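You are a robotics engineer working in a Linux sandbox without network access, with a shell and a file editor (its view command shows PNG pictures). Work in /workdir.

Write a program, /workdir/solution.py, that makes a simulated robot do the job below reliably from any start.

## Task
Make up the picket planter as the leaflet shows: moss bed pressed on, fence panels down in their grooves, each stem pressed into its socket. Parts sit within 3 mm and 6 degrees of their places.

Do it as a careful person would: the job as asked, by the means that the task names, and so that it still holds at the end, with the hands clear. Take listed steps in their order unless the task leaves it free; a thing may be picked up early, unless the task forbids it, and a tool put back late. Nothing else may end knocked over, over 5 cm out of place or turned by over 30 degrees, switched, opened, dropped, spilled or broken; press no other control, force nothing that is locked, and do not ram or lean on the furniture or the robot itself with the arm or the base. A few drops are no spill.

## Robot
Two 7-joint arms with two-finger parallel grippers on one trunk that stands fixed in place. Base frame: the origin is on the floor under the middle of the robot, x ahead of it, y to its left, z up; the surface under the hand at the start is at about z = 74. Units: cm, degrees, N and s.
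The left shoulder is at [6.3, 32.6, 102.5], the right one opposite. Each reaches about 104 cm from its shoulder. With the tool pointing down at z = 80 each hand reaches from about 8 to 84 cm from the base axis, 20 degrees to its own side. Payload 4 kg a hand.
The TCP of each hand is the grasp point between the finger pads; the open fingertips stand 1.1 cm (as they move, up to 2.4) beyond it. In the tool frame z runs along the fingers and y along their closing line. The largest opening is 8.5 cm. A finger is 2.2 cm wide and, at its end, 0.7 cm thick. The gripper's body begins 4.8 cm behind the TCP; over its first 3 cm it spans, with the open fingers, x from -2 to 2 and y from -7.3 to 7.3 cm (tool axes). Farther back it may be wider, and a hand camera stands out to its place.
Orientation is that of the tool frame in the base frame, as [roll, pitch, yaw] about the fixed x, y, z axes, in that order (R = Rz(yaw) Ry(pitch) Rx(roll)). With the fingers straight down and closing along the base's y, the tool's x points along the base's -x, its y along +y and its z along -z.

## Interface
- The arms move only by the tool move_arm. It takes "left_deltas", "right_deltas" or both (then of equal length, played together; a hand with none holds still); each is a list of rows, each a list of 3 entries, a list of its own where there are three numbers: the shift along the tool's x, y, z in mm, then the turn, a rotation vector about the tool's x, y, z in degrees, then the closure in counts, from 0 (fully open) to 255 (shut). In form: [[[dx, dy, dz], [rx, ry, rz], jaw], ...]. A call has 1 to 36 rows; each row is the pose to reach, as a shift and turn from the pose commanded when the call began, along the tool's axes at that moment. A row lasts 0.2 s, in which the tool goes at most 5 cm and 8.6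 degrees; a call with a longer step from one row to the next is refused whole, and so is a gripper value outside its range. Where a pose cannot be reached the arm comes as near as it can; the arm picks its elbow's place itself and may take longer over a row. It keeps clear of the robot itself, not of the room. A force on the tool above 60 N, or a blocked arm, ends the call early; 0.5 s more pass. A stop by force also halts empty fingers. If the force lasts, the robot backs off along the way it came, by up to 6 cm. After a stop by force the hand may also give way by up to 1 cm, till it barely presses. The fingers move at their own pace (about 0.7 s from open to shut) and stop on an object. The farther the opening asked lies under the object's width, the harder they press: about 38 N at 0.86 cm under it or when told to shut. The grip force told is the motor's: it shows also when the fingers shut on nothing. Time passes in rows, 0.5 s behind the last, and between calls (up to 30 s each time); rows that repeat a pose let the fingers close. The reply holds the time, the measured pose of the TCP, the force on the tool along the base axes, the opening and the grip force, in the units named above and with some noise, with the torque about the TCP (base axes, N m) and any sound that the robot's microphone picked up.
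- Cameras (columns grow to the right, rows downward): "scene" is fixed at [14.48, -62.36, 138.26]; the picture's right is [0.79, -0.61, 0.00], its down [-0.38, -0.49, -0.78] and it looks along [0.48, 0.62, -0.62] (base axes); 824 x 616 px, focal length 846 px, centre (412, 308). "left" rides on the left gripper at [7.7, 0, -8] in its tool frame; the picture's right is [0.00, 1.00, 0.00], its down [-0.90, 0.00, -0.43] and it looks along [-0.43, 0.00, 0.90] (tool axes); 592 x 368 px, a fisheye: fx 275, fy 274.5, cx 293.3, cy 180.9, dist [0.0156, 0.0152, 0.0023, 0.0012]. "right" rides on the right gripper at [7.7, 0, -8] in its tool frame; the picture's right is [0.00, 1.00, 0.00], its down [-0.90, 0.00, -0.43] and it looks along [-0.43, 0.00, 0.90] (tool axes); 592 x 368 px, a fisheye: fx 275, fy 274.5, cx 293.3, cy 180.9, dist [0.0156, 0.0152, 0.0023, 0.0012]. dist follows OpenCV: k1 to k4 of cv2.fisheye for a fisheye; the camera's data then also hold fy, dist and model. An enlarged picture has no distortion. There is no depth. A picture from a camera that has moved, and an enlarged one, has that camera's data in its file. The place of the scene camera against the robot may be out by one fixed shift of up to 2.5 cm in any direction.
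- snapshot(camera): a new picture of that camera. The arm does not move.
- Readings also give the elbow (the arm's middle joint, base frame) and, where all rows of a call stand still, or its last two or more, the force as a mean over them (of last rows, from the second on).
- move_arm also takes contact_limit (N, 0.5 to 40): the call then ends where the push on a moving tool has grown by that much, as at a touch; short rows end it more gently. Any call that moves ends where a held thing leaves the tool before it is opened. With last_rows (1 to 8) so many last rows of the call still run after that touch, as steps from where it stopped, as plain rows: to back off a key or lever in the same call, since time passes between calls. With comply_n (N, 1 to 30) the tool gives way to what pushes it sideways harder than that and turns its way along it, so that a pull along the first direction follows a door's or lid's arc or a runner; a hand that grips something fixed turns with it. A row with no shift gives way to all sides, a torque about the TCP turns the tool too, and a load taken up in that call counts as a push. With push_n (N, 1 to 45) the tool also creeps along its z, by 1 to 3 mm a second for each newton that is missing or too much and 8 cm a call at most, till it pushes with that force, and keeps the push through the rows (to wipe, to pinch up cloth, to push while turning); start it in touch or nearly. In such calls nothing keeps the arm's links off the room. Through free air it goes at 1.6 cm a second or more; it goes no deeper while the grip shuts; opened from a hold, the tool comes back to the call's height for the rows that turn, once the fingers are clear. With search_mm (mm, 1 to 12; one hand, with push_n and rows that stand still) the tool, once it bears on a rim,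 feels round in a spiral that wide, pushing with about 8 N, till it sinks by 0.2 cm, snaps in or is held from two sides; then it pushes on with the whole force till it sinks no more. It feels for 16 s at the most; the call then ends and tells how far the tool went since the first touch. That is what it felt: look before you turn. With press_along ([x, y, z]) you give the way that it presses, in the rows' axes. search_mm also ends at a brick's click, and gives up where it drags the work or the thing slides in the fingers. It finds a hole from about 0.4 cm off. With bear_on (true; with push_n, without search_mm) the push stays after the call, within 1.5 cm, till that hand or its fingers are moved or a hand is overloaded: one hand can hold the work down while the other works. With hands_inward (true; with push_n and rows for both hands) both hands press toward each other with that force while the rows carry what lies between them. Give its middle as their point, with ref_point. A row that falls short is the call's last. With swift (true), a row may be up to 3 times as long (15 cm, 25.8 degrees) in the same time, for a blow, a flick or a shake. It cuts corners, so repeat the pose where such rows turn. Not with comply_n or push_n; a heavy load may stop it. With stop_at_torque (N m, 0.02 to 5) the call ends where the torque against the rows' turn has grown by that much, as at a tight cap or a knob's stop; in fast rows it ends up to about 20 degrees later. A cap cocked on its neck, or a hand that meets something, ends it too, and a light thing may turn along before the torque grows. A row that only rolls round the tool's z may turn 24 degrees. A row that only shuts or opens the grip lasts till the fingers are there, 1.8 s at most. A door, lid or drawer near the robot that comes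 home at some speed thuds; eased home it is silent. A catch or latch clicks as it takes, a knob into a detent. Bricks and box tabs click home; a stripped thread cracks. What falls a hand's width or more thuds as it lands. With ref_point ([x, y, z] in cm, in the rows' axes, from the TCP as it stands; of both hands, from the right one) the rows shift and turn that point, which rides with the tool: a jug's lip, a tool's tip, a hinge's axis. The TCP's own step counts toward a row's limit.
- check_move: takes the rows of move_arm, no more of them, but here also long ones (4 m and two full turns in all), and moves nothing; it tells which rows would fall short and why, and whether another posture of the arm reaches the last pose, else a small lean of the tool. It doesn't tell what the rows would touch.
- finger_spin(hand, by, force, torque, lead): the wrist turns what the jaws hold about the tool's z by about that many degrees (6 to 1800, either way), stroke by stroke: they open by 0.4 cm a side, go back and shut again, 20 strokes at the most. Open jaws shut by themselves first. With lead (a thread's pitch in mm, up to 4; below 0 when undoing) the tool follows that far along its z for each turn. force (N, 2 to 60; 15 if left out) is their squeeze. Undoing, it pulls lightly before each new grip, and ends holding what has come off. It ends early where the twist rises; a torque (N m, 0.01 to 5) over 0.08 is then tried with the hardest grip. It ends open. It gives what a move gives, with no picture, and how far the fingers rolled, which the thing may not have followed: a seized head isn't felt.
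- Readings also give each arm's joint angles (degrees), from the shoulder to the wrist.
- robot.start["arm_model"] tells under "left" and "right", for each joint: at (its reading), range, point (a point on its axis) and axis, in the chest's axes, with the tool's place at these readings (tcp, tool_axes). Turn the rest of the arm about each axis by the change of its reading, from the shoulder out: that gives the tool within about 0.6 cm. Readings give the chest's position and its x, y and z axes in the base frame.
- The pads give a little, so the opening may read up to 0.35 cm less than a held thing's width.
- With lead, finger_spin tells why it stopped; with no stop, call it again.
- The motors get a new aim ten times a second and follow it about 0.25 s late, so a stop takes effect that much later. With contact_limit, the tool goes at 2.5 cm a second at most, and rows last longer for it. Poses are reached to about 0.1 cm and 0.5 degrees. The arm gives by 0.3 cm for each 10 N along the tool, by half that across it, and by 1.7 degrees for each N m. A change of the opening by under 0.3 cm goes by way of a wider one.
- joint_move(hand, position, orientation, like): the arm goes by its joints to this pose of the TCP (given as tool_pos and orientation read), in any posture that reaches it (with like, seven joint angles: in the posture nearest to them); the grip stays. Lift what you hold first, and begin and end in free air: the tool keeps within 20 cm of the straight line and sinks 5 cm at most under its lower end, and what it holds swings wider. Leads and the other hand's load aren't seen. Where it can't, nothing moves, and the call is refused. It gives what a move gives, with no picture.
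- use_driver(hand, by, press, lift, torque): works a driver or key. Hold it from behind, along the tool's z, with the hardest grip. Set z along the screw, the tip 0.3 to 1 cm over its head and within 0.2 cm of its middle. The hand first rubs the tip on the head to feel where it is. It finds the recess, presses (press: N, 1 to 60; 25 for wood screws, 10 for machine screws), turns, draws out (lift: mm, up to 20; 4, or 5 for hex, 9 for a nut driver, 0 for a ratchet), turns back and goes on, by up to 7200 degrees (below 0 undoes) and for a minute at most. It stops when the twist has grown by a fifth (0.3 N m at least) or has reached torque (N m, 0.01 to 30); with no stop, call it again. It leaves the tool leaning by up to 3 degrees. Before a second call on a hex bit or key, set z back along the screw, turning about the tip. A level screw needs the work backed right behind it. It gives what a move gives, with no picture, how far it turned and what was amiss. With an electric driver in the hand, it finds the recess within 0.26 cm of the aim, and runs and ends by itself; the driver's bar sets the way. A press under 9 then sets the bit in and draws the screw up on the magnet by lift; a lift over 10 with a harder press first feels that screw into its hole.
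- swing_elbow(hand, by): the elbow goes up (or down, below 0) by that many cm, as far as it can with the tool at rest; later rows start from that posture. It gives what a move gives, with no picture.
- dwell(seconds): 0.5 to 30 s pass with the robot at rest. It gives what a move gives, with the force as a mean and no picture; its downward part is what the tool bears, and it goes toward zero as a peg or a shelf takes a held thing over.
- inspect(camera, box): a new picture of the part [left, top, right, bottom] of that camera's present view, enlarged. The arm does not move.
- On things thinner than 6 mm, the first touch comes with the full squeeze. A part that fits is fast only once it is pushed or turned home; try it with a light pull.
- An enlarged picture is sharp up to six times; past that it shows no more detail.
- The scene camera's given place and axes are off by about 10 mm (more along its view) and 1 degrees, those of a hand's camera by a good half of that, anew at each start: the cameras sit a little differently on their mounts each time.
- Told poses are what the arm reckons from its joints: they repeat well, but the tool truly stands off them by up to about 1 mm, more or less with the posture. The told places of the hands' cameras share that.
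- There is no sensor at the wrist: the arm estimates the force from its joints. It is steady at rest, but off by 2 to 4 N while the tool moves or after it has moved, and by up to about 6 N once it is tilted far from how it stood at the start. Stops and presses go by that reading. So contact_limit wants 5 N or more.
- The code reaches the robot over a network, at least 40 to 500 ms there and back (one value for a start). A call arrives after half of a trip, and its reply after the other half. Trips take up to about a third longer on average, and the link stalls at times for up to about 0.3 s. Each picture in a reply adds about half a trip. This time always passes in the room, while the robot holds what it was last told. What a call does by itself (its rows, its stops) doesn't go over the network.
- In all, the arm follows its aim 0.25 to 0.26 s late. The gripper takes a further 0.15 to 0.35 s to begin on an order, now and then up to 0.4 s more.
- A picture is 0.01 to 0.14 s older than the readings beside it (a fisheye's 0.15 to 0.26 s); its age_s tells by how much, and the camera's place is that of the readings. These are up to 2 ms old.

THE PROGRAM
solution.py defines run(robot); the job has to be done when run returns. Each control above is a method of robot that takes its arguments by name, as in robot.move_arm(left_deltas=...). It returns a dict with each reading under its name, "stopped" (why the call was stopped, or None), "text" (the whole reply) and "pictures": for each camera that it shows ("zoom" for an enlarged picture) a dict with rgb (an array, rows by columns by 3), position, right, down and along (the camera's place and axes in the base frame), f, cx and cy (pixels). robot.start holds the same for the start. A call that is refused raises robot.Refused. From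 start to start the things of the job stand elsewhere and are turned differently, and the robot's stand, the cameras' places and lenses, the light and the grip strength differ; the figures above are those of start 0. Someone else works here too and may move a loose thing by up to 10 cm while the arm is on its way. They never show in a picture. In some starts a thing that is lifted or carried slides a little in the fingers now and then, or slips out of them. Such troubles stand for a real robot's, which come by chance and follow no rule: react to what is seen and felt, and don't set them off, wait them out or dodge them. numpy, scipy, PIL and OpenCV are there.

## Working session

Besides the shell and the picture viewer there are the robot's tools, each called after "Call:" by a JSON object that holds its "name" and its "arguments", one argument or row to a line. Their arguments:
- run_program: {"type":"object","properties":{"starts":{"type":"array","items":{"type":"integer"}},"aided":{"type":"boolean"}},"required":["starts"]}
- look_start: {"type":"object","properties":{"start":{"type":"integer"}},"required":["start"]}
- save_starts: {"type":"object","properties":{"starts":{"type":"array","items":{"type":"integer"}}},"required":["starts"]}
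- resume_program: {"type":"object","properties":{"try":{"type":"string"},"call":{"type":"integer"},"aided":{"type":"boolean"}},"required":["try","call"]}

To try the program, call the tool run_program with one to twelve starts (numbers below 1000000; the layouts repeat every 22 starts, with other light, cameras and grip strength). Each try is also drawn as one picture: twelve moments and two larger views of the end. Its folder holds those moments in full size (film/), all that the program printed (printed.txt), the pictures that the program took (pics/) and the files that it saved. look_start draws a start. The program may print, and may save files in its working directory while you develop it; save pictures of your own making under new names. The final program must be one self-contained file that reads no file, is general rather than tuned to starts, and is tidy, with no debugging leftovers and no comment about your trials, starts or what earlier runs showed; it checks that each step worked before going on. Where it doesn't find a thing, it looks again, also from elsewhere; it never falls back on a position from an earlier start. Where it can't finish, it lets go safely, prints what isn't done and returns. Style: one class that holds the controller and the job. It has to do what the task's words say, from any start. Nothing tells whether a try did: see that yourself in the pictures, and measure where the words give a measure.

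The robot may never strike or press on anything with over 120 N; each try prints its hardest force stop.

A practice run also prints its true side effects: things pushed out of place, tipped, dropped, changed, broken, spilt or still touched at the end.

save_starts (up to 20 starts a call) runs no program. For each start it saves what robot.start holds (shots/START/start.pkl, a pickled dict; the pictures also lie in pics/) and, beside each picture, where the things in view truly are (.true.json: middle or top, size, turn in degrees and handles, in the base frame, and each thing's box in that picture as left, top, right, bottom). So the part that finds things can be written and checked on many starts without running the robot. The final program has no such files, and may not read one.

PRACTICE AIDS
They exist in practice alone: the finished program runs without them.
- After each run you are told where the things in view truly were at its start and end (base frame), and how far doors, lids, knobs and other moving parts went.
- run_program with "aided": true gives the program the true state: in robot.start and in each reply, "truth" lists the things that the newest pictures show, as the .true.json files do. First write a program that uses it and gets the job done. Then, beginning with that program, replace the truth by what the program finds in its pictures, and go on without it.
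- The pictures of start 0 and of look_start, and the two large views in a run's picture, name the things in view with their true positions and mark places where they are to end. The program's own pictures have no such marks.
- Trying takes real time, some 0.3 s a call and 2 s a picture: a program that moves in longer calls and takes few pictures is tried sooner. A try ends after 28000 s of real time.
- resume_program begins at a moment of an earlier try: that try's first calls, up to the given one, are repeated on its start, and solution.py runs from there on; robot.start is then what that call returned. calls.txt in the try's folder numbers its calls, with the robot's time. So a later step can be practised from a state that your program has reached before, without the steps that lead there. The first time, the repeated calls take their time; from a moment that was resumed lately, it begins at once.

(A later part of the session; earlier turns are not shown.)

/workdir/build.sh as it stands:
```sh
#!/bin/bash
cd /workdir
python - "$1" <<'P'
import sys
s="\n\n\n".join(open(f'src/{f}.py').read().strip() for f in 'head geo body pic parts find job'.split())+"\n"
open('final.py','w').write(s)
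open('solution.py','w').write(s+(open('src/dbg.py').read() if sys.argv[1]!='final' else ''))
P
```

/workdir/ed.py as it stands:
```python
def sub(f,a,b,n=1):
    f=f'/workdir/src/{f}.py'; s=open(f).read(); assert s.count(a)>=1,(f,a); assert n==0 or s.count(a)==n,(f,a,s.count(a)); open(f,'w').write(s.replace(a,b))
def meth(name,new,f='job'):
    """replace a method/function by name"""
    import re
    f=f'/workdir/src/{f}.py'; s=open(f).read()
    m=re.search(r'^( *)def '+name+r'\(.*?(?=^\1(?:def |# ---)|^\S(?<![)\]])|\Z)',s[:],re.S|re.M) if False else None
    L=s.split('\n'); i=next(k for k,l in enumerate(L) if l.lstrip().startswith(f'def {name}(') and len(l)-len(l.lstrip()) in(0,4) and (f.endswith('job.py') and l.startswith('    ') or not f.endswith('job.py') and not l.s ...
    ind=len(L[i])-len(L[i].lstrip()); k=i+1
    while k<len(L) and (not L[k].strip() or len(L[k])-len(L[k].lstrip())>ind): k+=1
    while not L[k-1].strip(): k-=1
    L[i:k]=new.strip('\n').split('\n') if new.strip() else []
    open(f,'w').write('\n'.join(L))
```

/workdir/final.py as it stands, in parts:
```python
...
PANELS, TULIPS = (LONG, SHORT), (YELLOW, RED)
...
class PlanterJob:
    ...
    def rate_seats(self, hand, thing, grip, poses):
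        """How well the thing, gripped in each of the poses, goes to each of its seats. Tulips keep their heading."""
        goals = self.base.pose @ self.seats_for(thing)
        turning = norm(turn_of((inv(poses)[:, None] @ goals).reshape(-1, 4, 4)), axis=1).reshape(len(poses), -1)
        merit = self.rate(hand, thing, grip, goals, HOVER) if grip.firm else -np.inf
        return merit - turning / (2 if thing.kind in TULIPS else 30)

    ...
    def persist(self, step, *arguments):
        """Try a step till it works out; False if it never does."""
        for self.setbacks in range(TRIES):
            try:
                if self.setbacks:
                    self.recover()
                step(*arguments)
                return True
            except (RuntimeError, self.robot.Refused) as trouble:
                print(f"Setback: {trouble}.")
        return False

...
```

View /workdir/v/a.png

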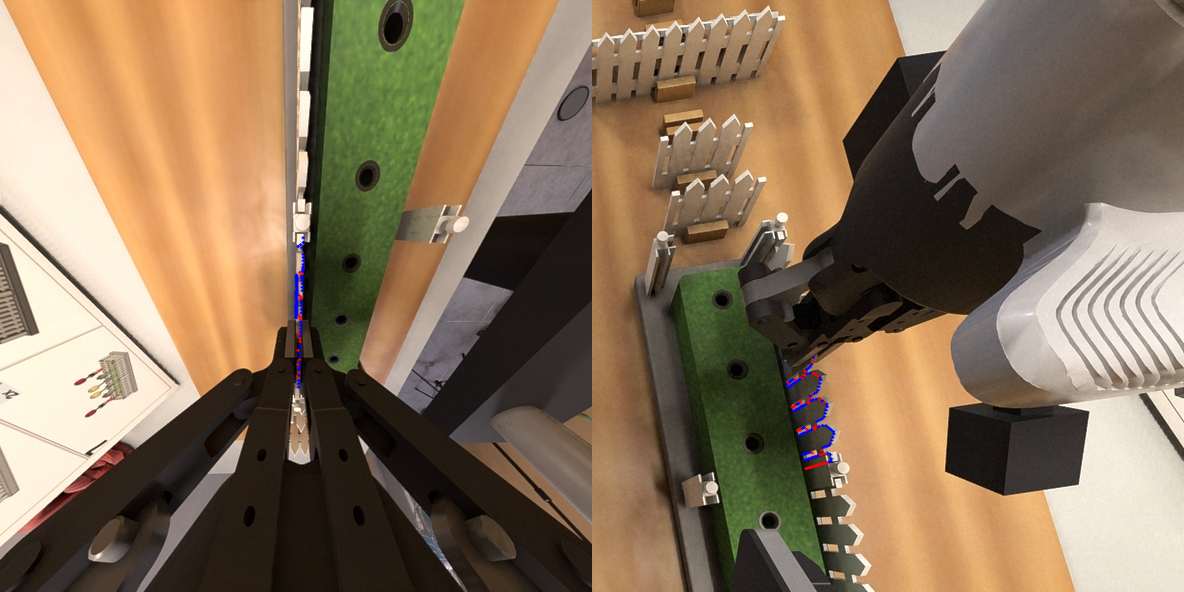

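```bash
cd /workdir && export OMP_NUM_THREADS=1; python - <<'E'
from ed import *
sub('job','turning / (2 if thing.kind in TULIPS else 30)','turning / (1 if thing.kind in TULIPS else 30)')
sub('job','except (RuntimeError, self.robot.Refused) as trouble:','except (RuntimeError, ValueError, self.robot.Refused) as trouble:')
E
./build.sh final; awk 'length>120 {print FILENAME":"FNR":"$0}' final.py; timeout 570 python fake.py 2>&1 | sed -e 's/([0-9]*,[0-9]*)//g' | cut -c1-200
```

```text
0 13 t=875 cpu=37 mR73 lL71 lL71 lL71 lL71 sL67 sL74 yR114 yR114 gR112* gR56 gR112* gL56 rR114 rR114
1 13 t=775 cpu=28 mR73 lL71 lL71 lL71 lL71 sL67 sR68 yR114 yR114 gL57 gR40 rR114 rR114
2 13 t=854 cpu=33 mR73 lL71 lL71 lL71 lL71 sL67 sL64 yR114 yR114 gR92* gR56 gR118* gL56 rR114 rR109
3 13 t=860 cpu=30 mR71 lL71 lL61 lL71 lL66 sL67 sR68 yR114 yR114 gR108* gR56 gR108* gL56 rR114 rR114
4 13 t=865 cpu=34 mR73 lL71 lL71 lL71 lL71 sL67 sR68 yR114 yR114 gR91* gR56 gR124* gL56 rR114 rR114
5 13 t=859 cpu=37 mL72 lL71 lL61 lL71 lL71 sL67 sR74 yR114 yR114 gR120* gL56 gR126* gR59 rR114 rR114
6 13 t=825 cpu=34 mL72 lL71 lL71 lL71 lL71 sL67 sL74 yR114 yR112 gR113* gR56 gR119* gL56 rR114 rR109
7 13 t=838 cpu=33 mL72 lL71 lL71 lL71 lL71 sL67 sR74 yR114 yR114 gL97* gL56 gR117* gR58 rR114 rR111
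8 13 t=846 cpu=37 mL73 lL71 lL71 lL71 lL71 sL67 sL74 yR114 yR112 gR103* gR56 gL100* gL56 rR114 rR109
9 13 t=883 cpu=34 mL64 lL71 lL61 lL71 lL66 sL67 sR68 yR114 yR114 gR111* gL56 gL90* gR56 rR114 rR114
10 13 t=880 cpu=39 mL73 lL71 lL71 lL71 lL71 sL67 sL74 yR114 yR114 gR110* gR56 gR125* gL56 rR114 rR114
11 13 t=830 cpu=33 mL73 lL71 lL71 lL71 lL71 sL67 sL74 yR114 yR114 gR126* gR59 gR121* gL56 rR114 rR114
12 13 t=863 cpu=35 mR73 lL71 lL61 lL71 lL66 sL67 sR68 yR114 yR114 gR103* gR108* gL56 gR56 rR114 rR114
13 13 t=871 cpu=41 mL73 lL71 lL71 lL71 lL71 sL67 sL74 yR114 yR112 gR122* gL56 gR88* [the right hand has no free way]* gR56 rR114 rR109
14 13 t=870 cpu=38 mL65 lL71 lL50 lL71 lL65 sL67 sR58 yR114 yR114 gR98* gR96* gL55 gR56 rR114 rR109
15 13 t=871 cpu=40 mL73 lL71 lL71 lL71 lL71 sL67 sR74 yR114 yR114 gR123* gR56 gL117* gL56 rR114 rR114
16 13 t=809 cpu=38 mL73 lL71 lL71 lL71 lL71 sL67 sR74 yR114 yR114 gR46 gR130* gL56 rR114 rR111
17 13 t=832 cpu=30 mL57 lL71 lL61 lL71 lL71 sL67 sL64 yR114 yR108 gL54 gR103* gR56 rR114 rR109
18 13 t=856 cpu=34 mR73 lL71 lL61 lL71 lL66 sL67 sR68 yR114 yR114 gR123* gR59 gR120* gL56 rR114 rR114
19 13 t=829 cpu=35 mL73 lL71 lL71 lL71 lL71 sL67 sL74 yR114 yR114 gR32 gR130* gL56 rR114 rR114
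20 13 t=845 cpu=39 mR73 lL71 lL71 lL71 lL71 sL67 sR74 yR114 yR114 gR114* gR59 gR125* gL56 rR114 rR114
21 13 t=827 cpu=35 mL73 lL71 lL71 lL71 lL71 sL67 sL74 yR114 yR114 gR113* gR56 gL43 rR114 rR114
```

```bash
cd /workdir && grep -n "#" solution.py | grep -v "# ----"; grep -n "print\|open(\|pickle\|truth" solution.py; wc -l solution.py; sed -n '/    def measure/,/    def watch/p' solution.py
```

```text
214:# tool is the tool's pose in the part's frame. Only a firm grip will do for setting the part.
215:# feel is how much farther the open fingers go to feel for the ground.
420:# A model has: body and rough, its edges in full and in outline; cue and paint, its colours; blocks, which enclose
421:# it; core, which lies within it; rests, its attitudes on the board; turns, those in which it looks the same.
422:# A part also has: grips; play, how far it may shift in the fingers; entry, the height over its seat at which it
423:# is lined up; snaps, whether it is heard to go home.
1635:                print(f"Setback: {trouble}.")
1644:        print("The planter is made up." if self.checked else "Not done: " + ", ".join(missing or ["the last check"]))
1648 solution.py
    def measure(self, hand, seat, leeway):
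        """Look at the held thing and the planter with both cameras.

        Renews how the thing sits in the hand and where the planter stands; gives the seat's pose.
        """
        thing, tool, goal = self.held[hand], self.tool(hand), self.base.pose @ seat
        points = np.vstack([corners(thing.pose @ thing.model.blocks), corners(grown(goal @ thing.model.blocks[:1], 4))])
        views = [self.look(hand, points), self.look(OTHER[hand], points)]

        def sight(view, body):
            def place(p):
                camera = view.camera if view.hand == hand else nudge_about(goal[:3, 3], p[12:]) @ view.camera
                if body is thing:
                    return inv(camera) @ tool @ nudge(p[:6]) @ thing.in_hand
                return inv(camera) @ nudge_about(goal[:3, 3], p[6:12]) @ body.pose
            return view, body.model.body, place, None, self.covers(view, body)

        part = [sight(view, thing) for view in views]
        planter = [sight(view, body) for view in views for body in self.anchors()]
        loose, arms = thing.model.play, np.array([0.15, 0.15, 0.1, 0.02, 0.02, 0.4, 0.1, 0.1, 0.1, 0.2, 0.2, 0.2])
        found, _ = fit(planter, np.zeros(18), [*loose, *arms], (0.4, 0.25, 0.12))
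        merits = backing(views, [uncovered(view, tool @ gripper(self.width(hand))[:7]) for view in views], thing.model)

        def best_from(starts):
            fits = [fit(part, [*start, *found[6:]], [*loose, *arms / 100], (0.6, 0.35, 0.2, 0.1)) for start in starts]
            backed = merits(tool @ nudges(np.array([values[:6] for values, _ in fits])) @ thing.in_hand)
            agreed = [np.nansum(shares) - 0.03 * norm(values[:6] / loose) for values, shares in fits]
            return fits[np.argmax(agreed + (1 + self.setbacks) * backed)][0]

        starts = [np.zeros(6)]
        if leeway:
            swings = nudges(np.outer(np.arange(-70, 71, 2), (0, 0, 0, 0, 1, 0)))
            slid, _ = evolve(lambda slides: merits(tool @ slides @ thing.in_hand),
                             swings, np.array(loose) / 2, self.chance)
            starts = [(x, 0, z, 0, tilt, 0) for x, z, tilt in product((0, -1.2, 1.2), (0, -0.7, 0.7), (0, -10, 10))]
            starts.append(six_of(slid))
        found = best_from(starts)
        if leeway and thing.kind in PANELS:
            held = nudge(found[:6]) @ thing.in_hand
            found = best_from([six_of(held @ shift(way * PICKET_PITCH) @ inv(thing.in_hand)) for way in (0, -1, 1)])
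        found, shares = fit(part + planter, found, [*loose, *arms / 2], (0.25, 0.15, 0.1, 0.06))
        if not (np.nanmin(shares[:2], initial=1) > 0.3 and shares[1] > 0.3 and np.nanmean(shares[2:]) > 0.3):
            raise RuntimeError(f"the {thing.kind} could not be made out in the hand")
        thing.in_hand = nudge(found[:6]) @ thing.in_hand
        thing.pose, thing.grip = tool @ thing.in_hand, thing.grip._replace(tool=inv(thing.in_hand))
        self.put_base(nudge_about(goal[:3, 3], found[6:12] * (1, 1, 1, 0, 0, 1)) @ self.base.pose)
        if norm(found[3:6]) > 20:
            raise RuntimeError(f"the {thing.kind} has turned in the fingers")
        return self.base.pose @ seat

    def watch(self, hand, goal):
```

```bash
cd /workdir && cmp solution.py final.py && md5sum solution.py && cp solution.py old/final_v1.py
```

```text
82db48575dc86c3f14fe8a1acad4d82b  solution.py
```

Call:
{"name": "run_program", "arguments": {
  "starts": [93,94,95,96,97,98,99,100,101,102,103,104]
}}

```text
start 93: the program ran to its end; ended at 946 s after 395 calls; force stops 0; side effects: none; picture: runs/023_start93/film.png
truly, at the start (base frame, cm): long fence panel middle [53.0, 30.5, 78.1], turned 0.0 degrees; long fence panel middle [53.0, 26.3, 78.1], turned 0.0 degrees; long fence panel middle [53.0, 22.1, 78.1], turned 0.0 degrees; long fence panel middle [53.0, 17.9, 78.1], turned 0.0 degrees; short fence panel middle [53.0, 13.7, 78.1], turned 0.0 degrees; short fence panel middle [53.0, 9.5, 78.1], turned 0.0 degrees; moss bed middle [66.0, -1.9, 76.9], turned -68.0 degrees; red tulip middle [58.0, -34.5, 81.7], turned -90.0 degrees; grass tuft middle [39.9, -27.7, 76.0], turned 36.0 degrees; yellow tulip middle [58.0, -41.0, 82.3], turned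 -90.0 degrees; yellow tulip middle [47.5, -47.5, 82.3], turned -90.0 degrees; grass tuft middle [60.3, -50.4, 76.3], turned -60.0 degrees; red tulip middle [47.5, -41.0, 81.7], turned -90.0 degrees; planter base middle [52.0, -10.0, 79.0], turned -90.0 degrees; planter kit board middle [56.0, -10.0, 75.4], turned -90.0 degrees
truly, at the end (base frame, cm): long fence panel middle [48.4, -2.4, 79.7], turned 90.0 degrees; long fence panel middle [48.5, -17.6, 79.7], turned 90.0 degrees; long fence panel middle [55.7, -17.6, 79.7], turned -90.0 degrees; long fence panel middle [55.6, -2.3, 79.7], turned -90.0 degrees; short fence panel middle [52.0, -25.1, 79.7], turned 0.0 degrees; short fence panel middle [52.0, 5.2, 79.7], turned 0.0 degrees; moss bed middle [52.0, -10.0, 78.5], turned -90.0 degrees; red tulip middle [52.1, -21.7, 85.1], turned -89.0 degrees; grass tuft middle [52.0, -17.0, 83.8], turned 147.0 degrees; yellow tulip middle [52.0, -12.3, 85.7], turned -89.0 degrees; yellow tulip middle [52.0, -7.6, 85.7], turned -90.0 degrees; grass tuft middle [52.0, -2.9, 83.8], turned 0.0 degrees; red tulip middle [52.0, 1.8, 85.1], turned -89.0 degrees
The planter is made up.

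start 94: the program ran to its end; ended at 982 s after 397 calls; force stops 0; side effects: none; picture: runs/023_start94/film.png
truly, at the start (base frame, cm): long fence panel middle [43.0, 30.5, 78.1], turned 0.0 degrees; long fence panel middle [43.0, 26.3, 78.1], turned 0.0 degrees; long fence panel middle [43.0, 22.1, 78.1], turned 0.0 degrees; long fence panel middle [43.0, 17.9, 78.1], turned 0.0 degrees; short fence panel middle [43.0, 13.7, 78.1], turned 0.0 degrees; short fence panel middle [43.0, 9.5, 78.1], turned 0.0 degrees; moss bed middle [58.2, 0.5, 76.9], turned -67.0 degrees; red tulip middle [48.0, -34.5, 81.7], turned -90.0 degrees; grass tuft middle [50.4, -51.0, 76.3], turned -42.0 degrees; yellow tulip middle [48.0, -41.0, 82.3], turned -90.0 degrees; yellow tulip middle [37.5, -47.5, 82.3], turned -90.0 degrees; grass tuft middle [43.5, -53.8, 76.0], turned -137.0 degrees; red tulip middle [37.5, -41.0, 81.7], turned -90.0 degrees; planter base middle [42.0, -10.0, 79.0], turned -90.0 degrees; planter kit board middle [46.0, -10.0, 75.4], turned -90.0 degrees; planter leaflet middle [80.1, -7.1, 87.3], turned -91.0 degrees
truly, at the end (base frame, cm): long fence panel middle [38.4, -2.3, 79.7], turned -90.0 degrees; long fence panel middle [38.5, -17.6, 79.7], turned -90.0 degrees; long fence panel middle [45.6, -2.4, 79.7], turned 90.0 degrees; long fence panel middle [45.6, -17.5, 79.7], turned -90.0 degrees; short fence panel middle [41.9, 5.2, 79.7], turned 0.0 degrees; short fence panel middle [42.0, -25.1, 79.7], turned 0.0 degrees; moss bed middle [42.0, -10.0, 78.5], turned -90.0 degrees; red tulip middle [42.1, -21.7, 85.1], turned -89.0 degrees; grass tuft middle [42.0, -17.0, 83.8], turned -179.0 degrees; yellow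 tulip middle [42.0, -12.3, 85.7], turned -90.0 degrees; yellow tulip middle [42.0, -7.6, 85.7], turned -90.0 degrees; grass tuft middle [42.0, -2.9, 83.8], turned 0.0 degrees; red tulip middle [42.0, 1.8, 85.1], turned -90.0 degrees
The planter is made up.

start 95: the program ran to its end; ended at 952 s after 403 calls; force stops 0; side effects: none; picture: runs/023_start95/film.png
truly, at the start (base frame, cm): long fence panel middle [43.0, 25.5, 78.1], turned 0.0 degrees; long fence panel middle [43.0, 21.3, 78.1], turned 0.0 degrees; long fence panel middle [43.0, 17.1, 78.1], turned 0.0 degrees; long fence panel middle [43.0, 12.9, 78.1], turned 0.0 degrees; short fence panel middle [43.0, 8.7, 78.1], turned 0.0 degrees; short fence panel middle [43.0, 4.5, 78.1], turned 0.0 degrees; moss bed middle [57.7, -7.0, 76.9], turned 64.0 degrees; red tulip middle [48.0, -39.5, 81.7], turned -90.0 degrees; grass tuft middle [57.0, -41.9, 76.3], turned -165.0 degrees; yellow tulip middle [48.0, -46.0, 82.3], turned -90.0 degrees; yellow tulip middle [37.5, -52.5, 82.3], turned -90.0 degrees; grass tuft middle [33.4, -10.0, 76.3], turned -20.0 degrees; red tulip middle [37.5, -46.0, 81.7], turned -90.0 degrees; planter base middle [42.0, -15.0, 79.0], turned -90.0 degrees; planter kit board middle [46.0, -15.0, 75.4], turned -90.0 degrees
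truly, at the end (base frame, cm): long fence panel middle [38.4, -7.6, 79.7], turned -90.0 degrees; long fence panel middle [38.4, -22.7, 79.7], turned -90.0 degrees; long fence panel middle [45.6, -7.5, 79.7], turned 90.0 degrees; long fence panel middle [45.6, -22.7, 79.7], turned -90.0 degrees; short fence panel middle [42.0, -30.3, 79.7], turned 0.0 degrees; short fence panel middle [42.0, 0.1, 79.7], turned 1.0 degrees; moss bed middle [42.0, -15.1, 78.5], turned 90.0 degrees; red tulip middle [42.0, -3.3, 85.1], turned -89.0 degrees; grass tuft middle [42.0, -22.1, 83.9], turned -175.0 degrees; yellow tulip middle [42.0, -17.5, 85.7], turned -90.0 degrees; yellow tulip middle [42.0, -12.8, 85.7], turned -90.0 degrees; grass tuft middle [42.0, -8.1, 83.8], turned -4.0 degrees; red tulip middle [42.0, -26.8, 85.1], turned -90.0 degrees
The planter is made up.

start 96: the program ran to its end; ended at 1019 s after 449 calls; force stops 0; side effects: none; picture: runs/023_start96/film.png
truly, at the start (base frame, cm): long fence panel middle [43.0, 30.5, 78.1], turned 0.0 degrees; long fence panel middle [43.0, 26.3, 78.1], turned 0.0 degrees; long fence panel middle [43.0, 22.1, 78.1], turned 0.0 degrees; long fence panel middle [43.0, 17.9, 78.1], turned 0.0 degrees; short fence panel middle [43.0, 13.7, 78.1], turned 0.0 degrees; short fence panel middle [43.0, 9.5, 78.1], turned 0.0 degrees; moss bed middle [61.5, -9.4, 76.9], turned 82.0 degrees; red tulip middle [48.0, -34.5, 81.7], turned -90.0 degrees; grass tuft middle [34.0, -31.7, 76.3], turned 1.0 degrees; yellow tulip middle [48.0, -41.0, 82.3], turned -90.0 degrees; yellow tulip middle [37.5, -47.5, 82.3], turned -90.0 degrees; grass tuft middle [32.8, -38.8, 76.3], turned -146.0 degrees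; red tulip middle [37.5, -41.0, 81.7], turned -90.0 degrees; planter base middle [42.0, -10.0, 79.0], turned -90.0 degrees; planter kit board middle [46.0, -10.0, 75.4], turned -90.0 degrees
truly, at the end (base frame, cm): long fence panel middle [38.4, -2.3, 79.7], turned -90.0 degrees; long fence panel middle [38.4, -17.6, 79.7], turned -90.0 degrees; long fence panel middle [45.6, -2.4, 79.7], turned -90.0 degrees; long fence panel middle [45.6, -17.6, 79.7], turned -90.0 degrees; short fence panel middle [42.0, 5.2, 79.7], turned 0.0 degrees; short fence panel middle [42.0, -25.2, 79.7], turned 1.0 degrees; moss bed middle [42.0, -10.0, 78.5], turned 90.0 degrees; red tulip middle [42.0, -21.7, 85.1], turned -88.0 degrees; grass tuft middle [42.0, -2.9, 83.8], turned -2.0 degrees; yellow tulip middle [42.0, -12.3, 85.7], turned -88.0 degrees; yellow tulip middle [42.0, -7.6, 85.7], turned -90.0 degrees; grass tuft middle [42.0, -17.0, 83.8], turned 178.0 degrees; red tulip middle [42.1, 1.8, 85.1], turned -91.0 degrees
Setback: the moss bed slipped out of the fingers.
The planter is made up.

start 97: the program ran to its end; ended at 1557 s after 702 calls; force stops 0; side effects: none; picture: runs/023_start97/film.png
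truly, at the start (base frame, cm): long fence panel middle [58.0, 30.5, 78.1], turned 0.0 degrees; long fence panel middle [58.0, 26.3, 78.1], turned 0.0 degrees; long fence panel middle [58.0, 22.1, 78.1], turned 0.0 degrees; long fence panel middle [58.0, 17.9, 78.1], turned 0.0 degrees; short fence panel middle [58.0, 13.7, 78.1], turned 0.0 degrees; short fence panel middle [58.0, 9.5, 78.1], turned 0.0 degrees; moss bed middle [73.2, -1.7, 76.9], turned -77.0 degrees; red tulip middle [63.0, -34.5, 81.7], turned -90.0 degrees; grass tuft middle [54.7, -30.3, 76.3], turned 109.0 degrees; yellow tulip middle [63.0, -41.0, 82.3], turned -90.0 degrees; yellow tulip middle [52.5, -47.5, 82.3], turned -90.0 degrees; grass tuft middle [71.2, -38.3, 76.3], turned -40.0 degrees; red tulip middle [52.5, -41.0, 81.7], turned -90.0 degrees; planter base middle [57.0, -10.0, 79.0], turned -90.0 degrees; planter kit board middle [61.0, -10.0, 75.4], turned -90.0 degrees
truly, at the end (base frame, cm): long fence panel middle [53.5, -17.6, 79.7], turned -90.0 degrees; long fence panel middle [53.4, -2.4, 79.7], turned -90.0 degrees; long fence panel middle [60.6, -17.6, 79.7], turned -90.0 degrees; long fence panel middle [60.7, -2.3, 79.7], turned -90.0 degrees; short fence panel middle [57.1, -25.2, 79.7], turned 0.0 degrees; short fence panel middle [57.0, 5.2, 79.7], turned 0.0 degrees; moss bed middle [57.0, -10.0, 78.5], turned -90.0 degrees; red tulip middle [63.0, -34.5, 81.7], turned -90.0 degrees; grass tuft middle [55.1, -31.8, 76.3], turned -111.0 degrees; yellow tulip middle [57.0, -12.3, 85.7], turned -90.0 degrees; yellow tulip middle [57.0, -7.6, 85.7], turned -91.0 degrees; grass tuft middle [57.0, -17.0, 83.8], turned -179.0 degrees; red tulip middle [52.5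, -41.0, 81.7], turned -90.0 degrees
Setback: the grass tuft was missed by the fingers.
Setback: the grass tuft was missed by the fingers.
Setback: the grass tuft was missed by the fingers.
Setback: the grass tuft was missed by the fingers.
Setback: the grass tuft was not reached by the fingers.
Setback: the grass tuft was not reached by the fingers.
Setback: the grass tuft was not reached by the fingers.
Not done: 1 x grass tuft, 2 x red tulip

start 98: the program ran to its end; ended at 1020 s after 419 calls; force stops 0; side effects: none; picture: runs/023_start98/film.png
truly, at the start (base frame, cm): long fence panel middle [48.0, 45.5, 78.1], turned 0.0 degrees; long fence panel middle [48.0, 41.3, 78.1], turned 0.0 degrees; long fence panel middle [48.0, 37.1, 78.1], turned 0.0 degrees; long fence panel middle [48.0, 32.9, 78.1], turned 0.0 degrees; short fence panel middle [48.0, 28.7, 78.1], turned 0.0 degrees; short fence panel middle [48.0, 24.5, 78.1], turned 0.0 degrees; moss bed middle [59.7, 31.7, 76.9], turned 92.0 degrees; red tulip middle [53.0, -19.5, 81.7], turned -90.0 degrees; grass tuft middle [62.4, -31.9, 76.3], turned 150.0 degrees; yellow tulip middle [53.0, -26.0, 82.3], turned -90.0 degrees; yellow tulip middle [42.5, -32.5, 82.3], turned -90.0 degrees; grass tuft middle [37.1, 4.5, 76.3], turned 155.0 degrees; red tulip middle [42.5, -26.0, 81.7], turned -90.0 degrees; planter base middle [47.0, 5.0, 79.0], turned -90.0 degrees; planter kit board middle [51.0, 5.0, 75.4], turned -90.0 degrees
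truly, at the end (base frame, cm): long fence panel middle [43.4, 12.6, 79.7], turned 90.0 degrees; long fence panel middle [43.4, -2.6, 79.7], turned 90.0 degrees; long fence panel middle [50.5, 12.7, 79.7], turned 90.0 degrees; long fence panel middle [50.6, -2.6, 79.7], turned 90.0 degrees; short fence panel middle [46.9, 20.2, 79.7], turned 0.0 degrees; short fence panel middle [47.0, -10.2, 79.7], turned -1.0 degrees; moss bed middle [47.0, 5.0, 78.5], turned 90.0 degrees; red tulip middle [47.0, -6.7, 85.1], turned -88.0 degrees; grass tuft middle [47.0, 12.0, 83.8], turned 0.0 degrees; yellow tulip middle [47.0, 2.7, 85.7], turned -92.0 degrees; yellow tulip middle [47.0, 7.4, 85.7], turned -90.0 degrees; grass tuft middle [47.0, -2.0, 83.8], turned 179.0 degrees; red tulip middle [47.0, 16.8, 85.1], turned -88.0 degrees
The planter is made up.

start 99: the program ran to its end; ended at 1030 s after 399 calls; force stops 0; side effects: none; picture: runs/023_start99/film.png
truly, at the start (base frame, cm): long fence panel middle [48.0, 45.5, 78.1], turned 0.0 degrees; long fence panel middle [48.0, 41.3, 78.1], turned 0.0 degrees; long fence panel middle [48.0, 37.1, 78.1], turned 0.0 degrees; long fence panel middle [48.0, 32.9, 78.1], turned 0.0 degrees; short fence panel middle [48.0, 28.7, 78.1], turned 0.0 degrees; short fence panel middle [48.0, 24.5, 78.1], turned 0.0 degrees; moss bed middle [63.5, 14.1, 76.9], turned -84.0 degrees; red tulip middle [53.0, -19.5, 81.7], turned -90.0 degrees; grass tuft middle [68.1, -17.8, 75.7], turned -117.0 degrees; yellow tulip middle [53.0, -26.0, 82.3], turned -90.0 degrees; yellow tulip middle [42.5, -32.5, 82.3], turned -90.0 degrees; grass tuft middle [57.6, -30.5, 76.3], turned -159.0 degrees; red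 tulip middle [42.5, -26.0, 81.7], turned -90.0 degrees; planter base middle [47.0, 5.0, 79.0], turned -90.0 degrees; planter kit board middle [51.0, 5.0, 75.4], turned -90.0 degrees; planter leaflet middle [82.2, 6.0, 87.3], turned -88.0 degrees
truly, at the end (base frame, cm): long fence panel middle [43.4, 12.6, 79.7], turned -90.0 degrees; long fence panel middle [43.4, -2.6, 79.7], turned 90.0 degrees; long fence panel middle [50.6, 12.6, 79.7], turned -90.0 degrees; long fence panel middle [50.6, -2.6, 79.7], turned -90.0 degrees; short fence panel middle [47.0, 20.2, 79.7], turned 0.0 degrees; short fence panel middle [47.0, -10.1, 79.7], turned 0.0 degrees; moss bed middle [47.0, 5.0, 78.5], turned -90.0 degrees; red tulip middle [47.0, -6.7, 85.1], turned -89.0 degrees; grass tuft middle [47.1, -2.0, 83.8], turned 72.0 degrees; yellow tulip middle [47.0, 2.7, 85.7], turned -90.0 degrees; yellow tulip middle [47.0, 7.4, 85.7], turned -90.0 degrees; grass tuft middle [47.0, 12.1, 83.8], turned -1.0 degrees; red tulip middle [47.0, 16.8, 85.1], turned -91.0 degrees
The planter is made up.

start 100: the program ran to its end; ended at 1081 s after 402 calls; force stops 0; side effects: none; picture: runs/023_start100/film.png
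truly, at the start (base frame, cm): long fence panel middle [58.0, 30.5, 78.1], turned 0.0 degrees; long fence panel middle [58.0, 26.3, 78.1], turned 0.0 degrees; long fence panel middle [58.0, 22.1, 78.1], turned 0.0 degrees; long fence panel middle [58.0, 17.9, 78.1], turned 0.0 degrees; short fence panel middle [58.0, 13.7, 78.1], turned 0.0 degrees; short fence panel middle [58.0, 9.5, 78.1], turned 0.0 degrees; moss bed middle [72.4, -12.7, 76.9], turned -108.0 degrees; red tulip middle [63.0, -34.5, 81.7], turned -90.0 degrees; grass tuft middle [50.2, -30.8, 76.3], turned -59.0 degrees; yellow tulip middle [63.0, -41.0, 82.3], turned -90.0 degrees; yellow tulip middle [52.5, -47.5, 82.3], turned -90.0 degrees; grass tuft middle [48.1, -18.5, 76.3], turned 146.0 degrees; red tulip middle [52.5, -41.0, 81.7], turned -90.0 degrees; planter base middle [57.0, -10.0, 79.0], turned -90.0 degrees; planter kit board middle [61.0, -10.0, 75.4], turned -90.0 degrees
truly, at the end (base frame, cm): long fence panel middle [53.4, -17.5, 79.7], turned -90.0 degrees; long fence panel middle [53.4, -2.4, 79.7], turned -90.0 degrees; long fence panel middle [60.6, -17.5, 79.7], turned 90.0 degrees; long fence panel middle [60.6, -2.3, 79.7], turned -90.0 degrees; short fence panel middle [57.1, -25.1, 79.7], turned 1.0 degrees; short fence panel middle [57.1, 5.2, 79.7], turned 0.0 degrees; moss bed middle [57.0, -10.0, 78.5], turned 90.0 degrees; red tulip middle [57.0, -21.7, 85.1], turned -89.0 degrees; grass tuft middle [57.1, -2.9, 83.8], turned -1.0 degrees; yellow tulip middle [57.0, -12.3, 85.7], turned -90.0 degrees; yellow tulip middle [57.0, -7.6, 85.7], turned -90.0 degrees; grass tuft middle [57.0, -17.0, 83.8], turned -178.0 degrees; red tulip middle [57.1, 1.8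, 85.1], turned -91.0 degrees
Setback: the moss bed could not be made out in the hand.
The planter is made up.

start 101: the program ran to its end; ended at 1741 s after 790 calls; force stops 0; side effects: none; picture: runs/023_start101/film.png
truly, at the start (base frame, cm): long fence panel middle [43.0, 30.5, 78.1], turned 0.0 degrees; long fence panel middle [43.0, 26.3, 78.1], turned 0.0 degrees; long fence panel middle [43.0, 22.1, 78.1], turned 0.0 degrees; long fence panel middle [43.0, 17.9, 78.1], turned 0.0 degrees; short fence panel middle [43.0, 13.7, 78.1], turned 0.0 degrees; short fence panel middle [43.0, 9.5, 78.1], turned 0.0 degrees; moss bed middle [31.1, -11.0, 76.9], turned -94.0 degrees; red tulip middle [48.0, -34.5, 81.7], turned -90.0 degrees; grass tuft middle [31.4, -39.0, 76.1], turned 50.0 degrees; yellow tulip middle [48.0, -41.0, 82.3], turned -90.0 degrees; yellow tulip middle [37.5, -47.5, 82.3], turned -90.0 degrees; grass tuft middle [55.1, -14.7, 76.3], turned 93.0 degrees; red tulip middle [37.5, -41.0, 81.7], turned -90.0 degrees; planter leaflet middle [75.1, -1.7, 87.3], turned -94.0 degrees; planter base middle [42.0, -10.0, 79.0], turned -90.0 degrees; planter kit board middle [46.0, -10.0, 75.4], turned -90.0 degrees
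truly, at the end (base frame, cm): long fence panel middle [38.4, -17.6, 79.7], turned 90.0 degrees; long fence panel middle [38.4, -2.4, 79.7], turned 90.0 degrees; long fence panel middle [45.6, -2.4, 79.7], turned -90.0 degrees; long fence panel middle [45.6, -17.6, 79.7], turned -90.0 degrees; short fence panel middle [42.0, 5.2, 79.7], turned 0.0 degrees; short fence panel middle [42.0, -25.2, 79.7], turned 0.0 degrees; moss bed middle [42.0, -10.0, 78.5], turned -90.0 degrees; red tulip middle [42.0, -21.7, 85.1], turned -6.0 degrees; grass tuft middle [42.0, -3.0, 83.8], turned -41.0 degrees; yellow tulip middle [42.0, -12.4, 85.7], turned -90.0 degrees; yellow tulip middle [42.0, -7.7, 85.7], turned -90.0 degrees; grass tuft middle [42.0, -17.0, 83.8], turned -107.0 degrees; red tulip middle [42.0, 1.8, 85.1], turned -91.0 degrees
Setback: the long panel slipped out of the fingers.
Setback: the long panel could not be made out in the hand.
Setback: the grass tuft slipped out of the fingers.
Setback: the grass tuft slipped out of the fingers.
Setback: the grass tuft slipped out of the fingers.
Setback: the right hand has no free way.
Setback: the red tulip slipped out of the fingers.
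The planter is made up.

start 102: the program ran to its end; ended at 1673 s after 644 calls; force stops 0; side effects: none; picture: runs/023_start102/film.png
truly, at the start (base frame, cm): long fence panel middle [63.0, 35.5, 78.1], turned 0.0 degrees; long fence panel middle [63.0, 31.3, 78.1], turned 0.0 degrees; long fence panel middle [63.0, 27.1, 78.1], turned 0.0 degrees; long fence panel middle [63.0, 22.9, 78.1], turned 0.0 degrees; short fence panel middle [63.0, 18.7, 78.1], turned 0.0 degrees; short fence panel middle [63.0, 14.5, 78.1], turned 0.0 degrees; moss bed middle [73.5, -5.0, 76.9], turned -90.0 degrees; red tulip middle [68.0, -29.5, 81.7], turned -90.0 degrees; grass tuft middle [87.1, -18.8, 75.1], turned 119.0 degrees; yellow tulip middle [68.0, -36.0, 82.3], turned -90.0 degrees; yellow tulip middle [57.5, -42.5, 82.3], turned -90.0 degrees; grass tuft middle [53.1, -6.1, 76.3], turned -157.0 degrees; red tulip middle [57.5, -36.0, 81.7], turned -90.0 degrees; planter base middle [62.0, -5.0, 79.0], turned -90.0 degrees; planter kit board middle [66.0, -5.0, 75.4], turned -90.0 degrees
truly, at the end (base frame, cm): long fence panel middle [58.3, -12.5, 79.7], turned 90.0 degrees; long fence panel middle [58.4, 2.7, 79.7], turned 90.0 degrees; long fence panel middle [65.4, -12.6, 79.7], turned -90.0 degrees; long fence panel middle [65.6, 2.6, 79.7], turned 90.0 degrees; short fence panel middle [61.7, -20.2, 79.7], turned 0.0 degrees; short fence panel middle [62.0, 10.2, 79.7], turned -1.0 degrees; moss bed middle [61.9, -5.0, 78.5], turned -90.0 degrees; red tulip middle [61.8, -16.7, 85.1], turned -91.0 degrees; grass tuft middle [62.0, 2.1, 84.0], turned -73.0 degrees; yellow tulip middle [61.9, -7.3, 85.7], turned -92.0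 degrees; yellow tulip middle [61.9, -2.6, 85.7], turned -91.0 degrees; grass tuft middle [61.9, -12.0, 83.8], turned 179.0 degrees; red tulip middle [62.0, 6.8, 85.1], turned -122.0 degrees
Setback: the red tulip could not be made out in the hand.
Setback: the red tulip could not be made out in the hand.
Setback: the red tulip could not be made out in the hand.
Setback: the red tulip is not where it was seen.
Setback: the left hand did not get through.
The planter is made up.

start 103: the program ran to its end; ended at 1090 s after 399 calls; force stops 0; side effects: none; picture: runs/023_start103/film.png
truly, at the start (base frame, cm): long fence panel middle [48.0, 30.5, 78.1], turned 0.0 degrees; long fence panel middle [48.0, 26.3, 78.1], turned 0.0 degrees; long fence panel middle [48.0, 22.1, 78.1], turned 0.0 degrees; long fence panel middle [48.0, 17.9, 78.1], turned 0.0 degrees; short fence panel middle [48.0, 13.7, 78.1], turned 0.0 degrees; short fence panel middle [48.0, 9.5, 78.1], turned 0.0 degrees; moss bed middle [61.8, 2.6, 76.9], turned -92.0 degrees; red tulip middle [53.0, -34.5, 81.7], turned -90.0 degrees; grass tuft middle [62.3, -28.3, 76.3], turned -99.0 degrees; yellow tulip middle [53.0, -41.0, 82.3], turned -90.0 degrees; yellow tulip middle [42.5, -47.5, 82.3], turned -90.0 degrees; grass tuft middle [35.6, -40.0, 76.0], turned 111.0 degrees; red tulip middle [42.5, -41.0, 81.7], turned -90.0 degrees; planter base middle [47.0, -10.0, 79.0], turned -90.0 degrees; planter kit board middle [51.0, -10.0, 75.4], turned -90.0 degrees; planter leaflet middle [85.0, -5.4, 87.3], turned -93.0 degrees
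truly, at the end (base frame, cm): long fence panel middle [43.4, -2.4, 79.7], turned -90.0 degrees; long fence panel middle [43.4, -17.6, 79.7], turned -90.0 degrees; long fence panel middle [50.6, -2.4, 79.7], turned -90.0 degrees; long fence panel middle [50.6, -17.6, 79.7], turned -90.0 degrees; short fence panel middle [47.0, -25.2, 79.7], turned 0.0 degrees; short fence panel middle [47.0, 5.2, 79.7], turned 1.0 degrees; moss bed middle [47.0, -10.0, 78.5], turned -90.0 degrees; red tulip middle [47.1, -21.7, 85.1], turned -88.0 degrees; grass tuft middle [47.0, -17.0, 83.8], turned 178.0 degrees; yellow tulip middle [47.0, -12.3, 85.7], turned -88.0 degrees; yellow tulip middle [47.0, -7.6, 85.7], turned -90.0 degrees; grass tuft middle [47.0, -2.9, 83.8], turned -2.0 degrees; red tulip middle [47.0, 1.8, 85.1], turned -89.0 degrees
The planter is made up.

start 104: the program ran to its end; ended at 1074 s after 390 calls; force stops 0; side effects: none; picture: runs/023_start104/film.png
truly, at the start (base frame, cm): long fence panel middle [43.0, 25.5, 78.1], turned 0.0 degrees; long fence panel middle [43.0, 21.3, 78.1], turned 0.0 degrees; long fence panel middle [43.0, 17.1, 78.1], turned 0.0 degrees; long fence panel middle [43.0, 12.9, 78.1], turned 0.0 degrees; short fence panel middle [43.0, 8.7, 78.1], turned 0.0 degrees; short fence panel middle [43.0, 4.5, 78.1], turned 0.0 degrees; moss bed middle [32.5, -3.5, 76.9], turned 89.0 degrees; red tulip middle [48.0, -39.5, 81.7], turned -90.0 degrees; grass tuft middle [56.3, -49.6, 76.3], turned -11.0 degrees; yellow tulip middle [48.0, -46.0, 82.3], turned -90.0 degrees; yellow tulip middle [37.5, -52.5, 82.3], turned -90.0 degrees; grass tuft middle [29.5, -53.2, 75.9], turned -63.0 degrees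; red tulip middle [37.5, -46.0, 81.7], turned -90.0 degrees; planter leaflet middle [76.0, -3.1, 87.3], turned -83.0 degrees; planter base middle [42.0, -15.0, 79.0], turned -90.0 degrees; planter kit board middle [46.0, -15.0, 75.4], turned -90.0 degrees
truly, at the end (base frame, cm): long fence panel middle [38.4, -7.4, 79.7], turned -90.0 degrees; long fence panel middle [38.4, -22.6, 79.7], turned 90.0 degrees; long fence panel middle [45.6, -7.4, 79.7], turned 90.0 degrees; long fence panel middle [45.6, -22.6, 79.7], turned 90.0 degrees; short fence panel middle [42.0, -30.2, 79.7], turned -1.0 degrees; short fence panel middle [42.0, 0.2, 79.7], turned 0.0 degrees; moss bed middle [42.0, -15.0, 78.5], turned 90.0 degrees; red tulip middle [42.0, -3.2, 85.1], turned -91.0 degrees; grass tuft middle [42.0, -7.9, 83.8], turned 1.0 degrees; yellow tulip middle [42.0, -17.3, 85.7], turned -91.0 degrees; yellow tulip middle [42.0, -12.6, 85.7], turned -90.0 degrees; grass tuft middle [42.1, -22.0, 83.8], turned -170.0 degrees; red tulip middle [42.0, -26.7, 85.1], turned -89.0 degrees
The planter is made up.
```

```bash
cd /workdir; ls; ls runs | tail -20; cat runs/023_start97/printed.txt; echo ------; cat runs/023_start102/printed.txt; wc -l src/*.py solution.py
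```

```text
CAL.pkl
LF.pkl
MT.pkl
PS.pkl
build.sh
dev.py
drop.sh
e1.py
e2.py
e3.py
e4.py
ed.py
fake.py
fall.py
fall2.py
final.py
lg.sh
lib1.py
log.txt
mont.py
old
pics
rep.py
runs
shots
solution.py
src
start0
t.out
t.py
t1.py
t10.py
t11.py
t12.py
t13.py
t14.py
t15.py
t16.py
t17.py
t2.py
t3.py
t4.py
t5.py
t6.py
t7.py
t8.py
t9.py
topv.py
v
why.py
022_start85
022_start86
022_start87
022_start88
022_start89
022_start90
022_start91
022_start92
023_start100
023_start101
023_start102
023_start103
023_start104
023_start93
023_start94
023_start95
023_start96
023_start97
023_start98
023_start99
Setback: the grass tuft was missed by the fingers.
Setback: the grass tuft was missed by the fingers.
Setback: the grass tuft was missed by the fingers.
Setback: the grass tuft was missed by the fingers.
Setback: the grass tuft was not reached by the fingers.
Setback: the grass tuft was not reached by the fingers.
Setback: the grass tuft was not reached by the fingers.
Not done: 1 x grass tuft, 2 x red tulip
------
Setback: the red tulip could not be made out in the hand.
Setback: the red tulip could not be made out in the hand.
Setback: the red tulip could not be made out in the hand.
Setback: the red tulip is not where it was seen.
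Setback: the left hand did not get through.
The planter is made up.
    82 src/body.py
    83 src/dbg.py
    19 src/drop.py
   154 src/find.py
   178 src/geo.py
    22 src/head.py
   927 src/job.py
   181 src/parts.py
   101 src/pic.py
  1648 solution.py
  3395 total
```

```bash
cd /workdir; ls runs/023_start97 runs/023_start97/film; ls runs/023_start97/pics | wc -l
```

```text
runs/023_start97:
calls.txt
film
film.png
pics
printed.txt
solution.py

runs/023_start97/film:
00_0s.png
01_39s.png
02_93s.png
03_151s.png
04_248s.png
05_346s.png
06_537s.png
07_747s.png
08_921s.png
09_1082s.png
10_1333s.png
11_1557s.png
348
```

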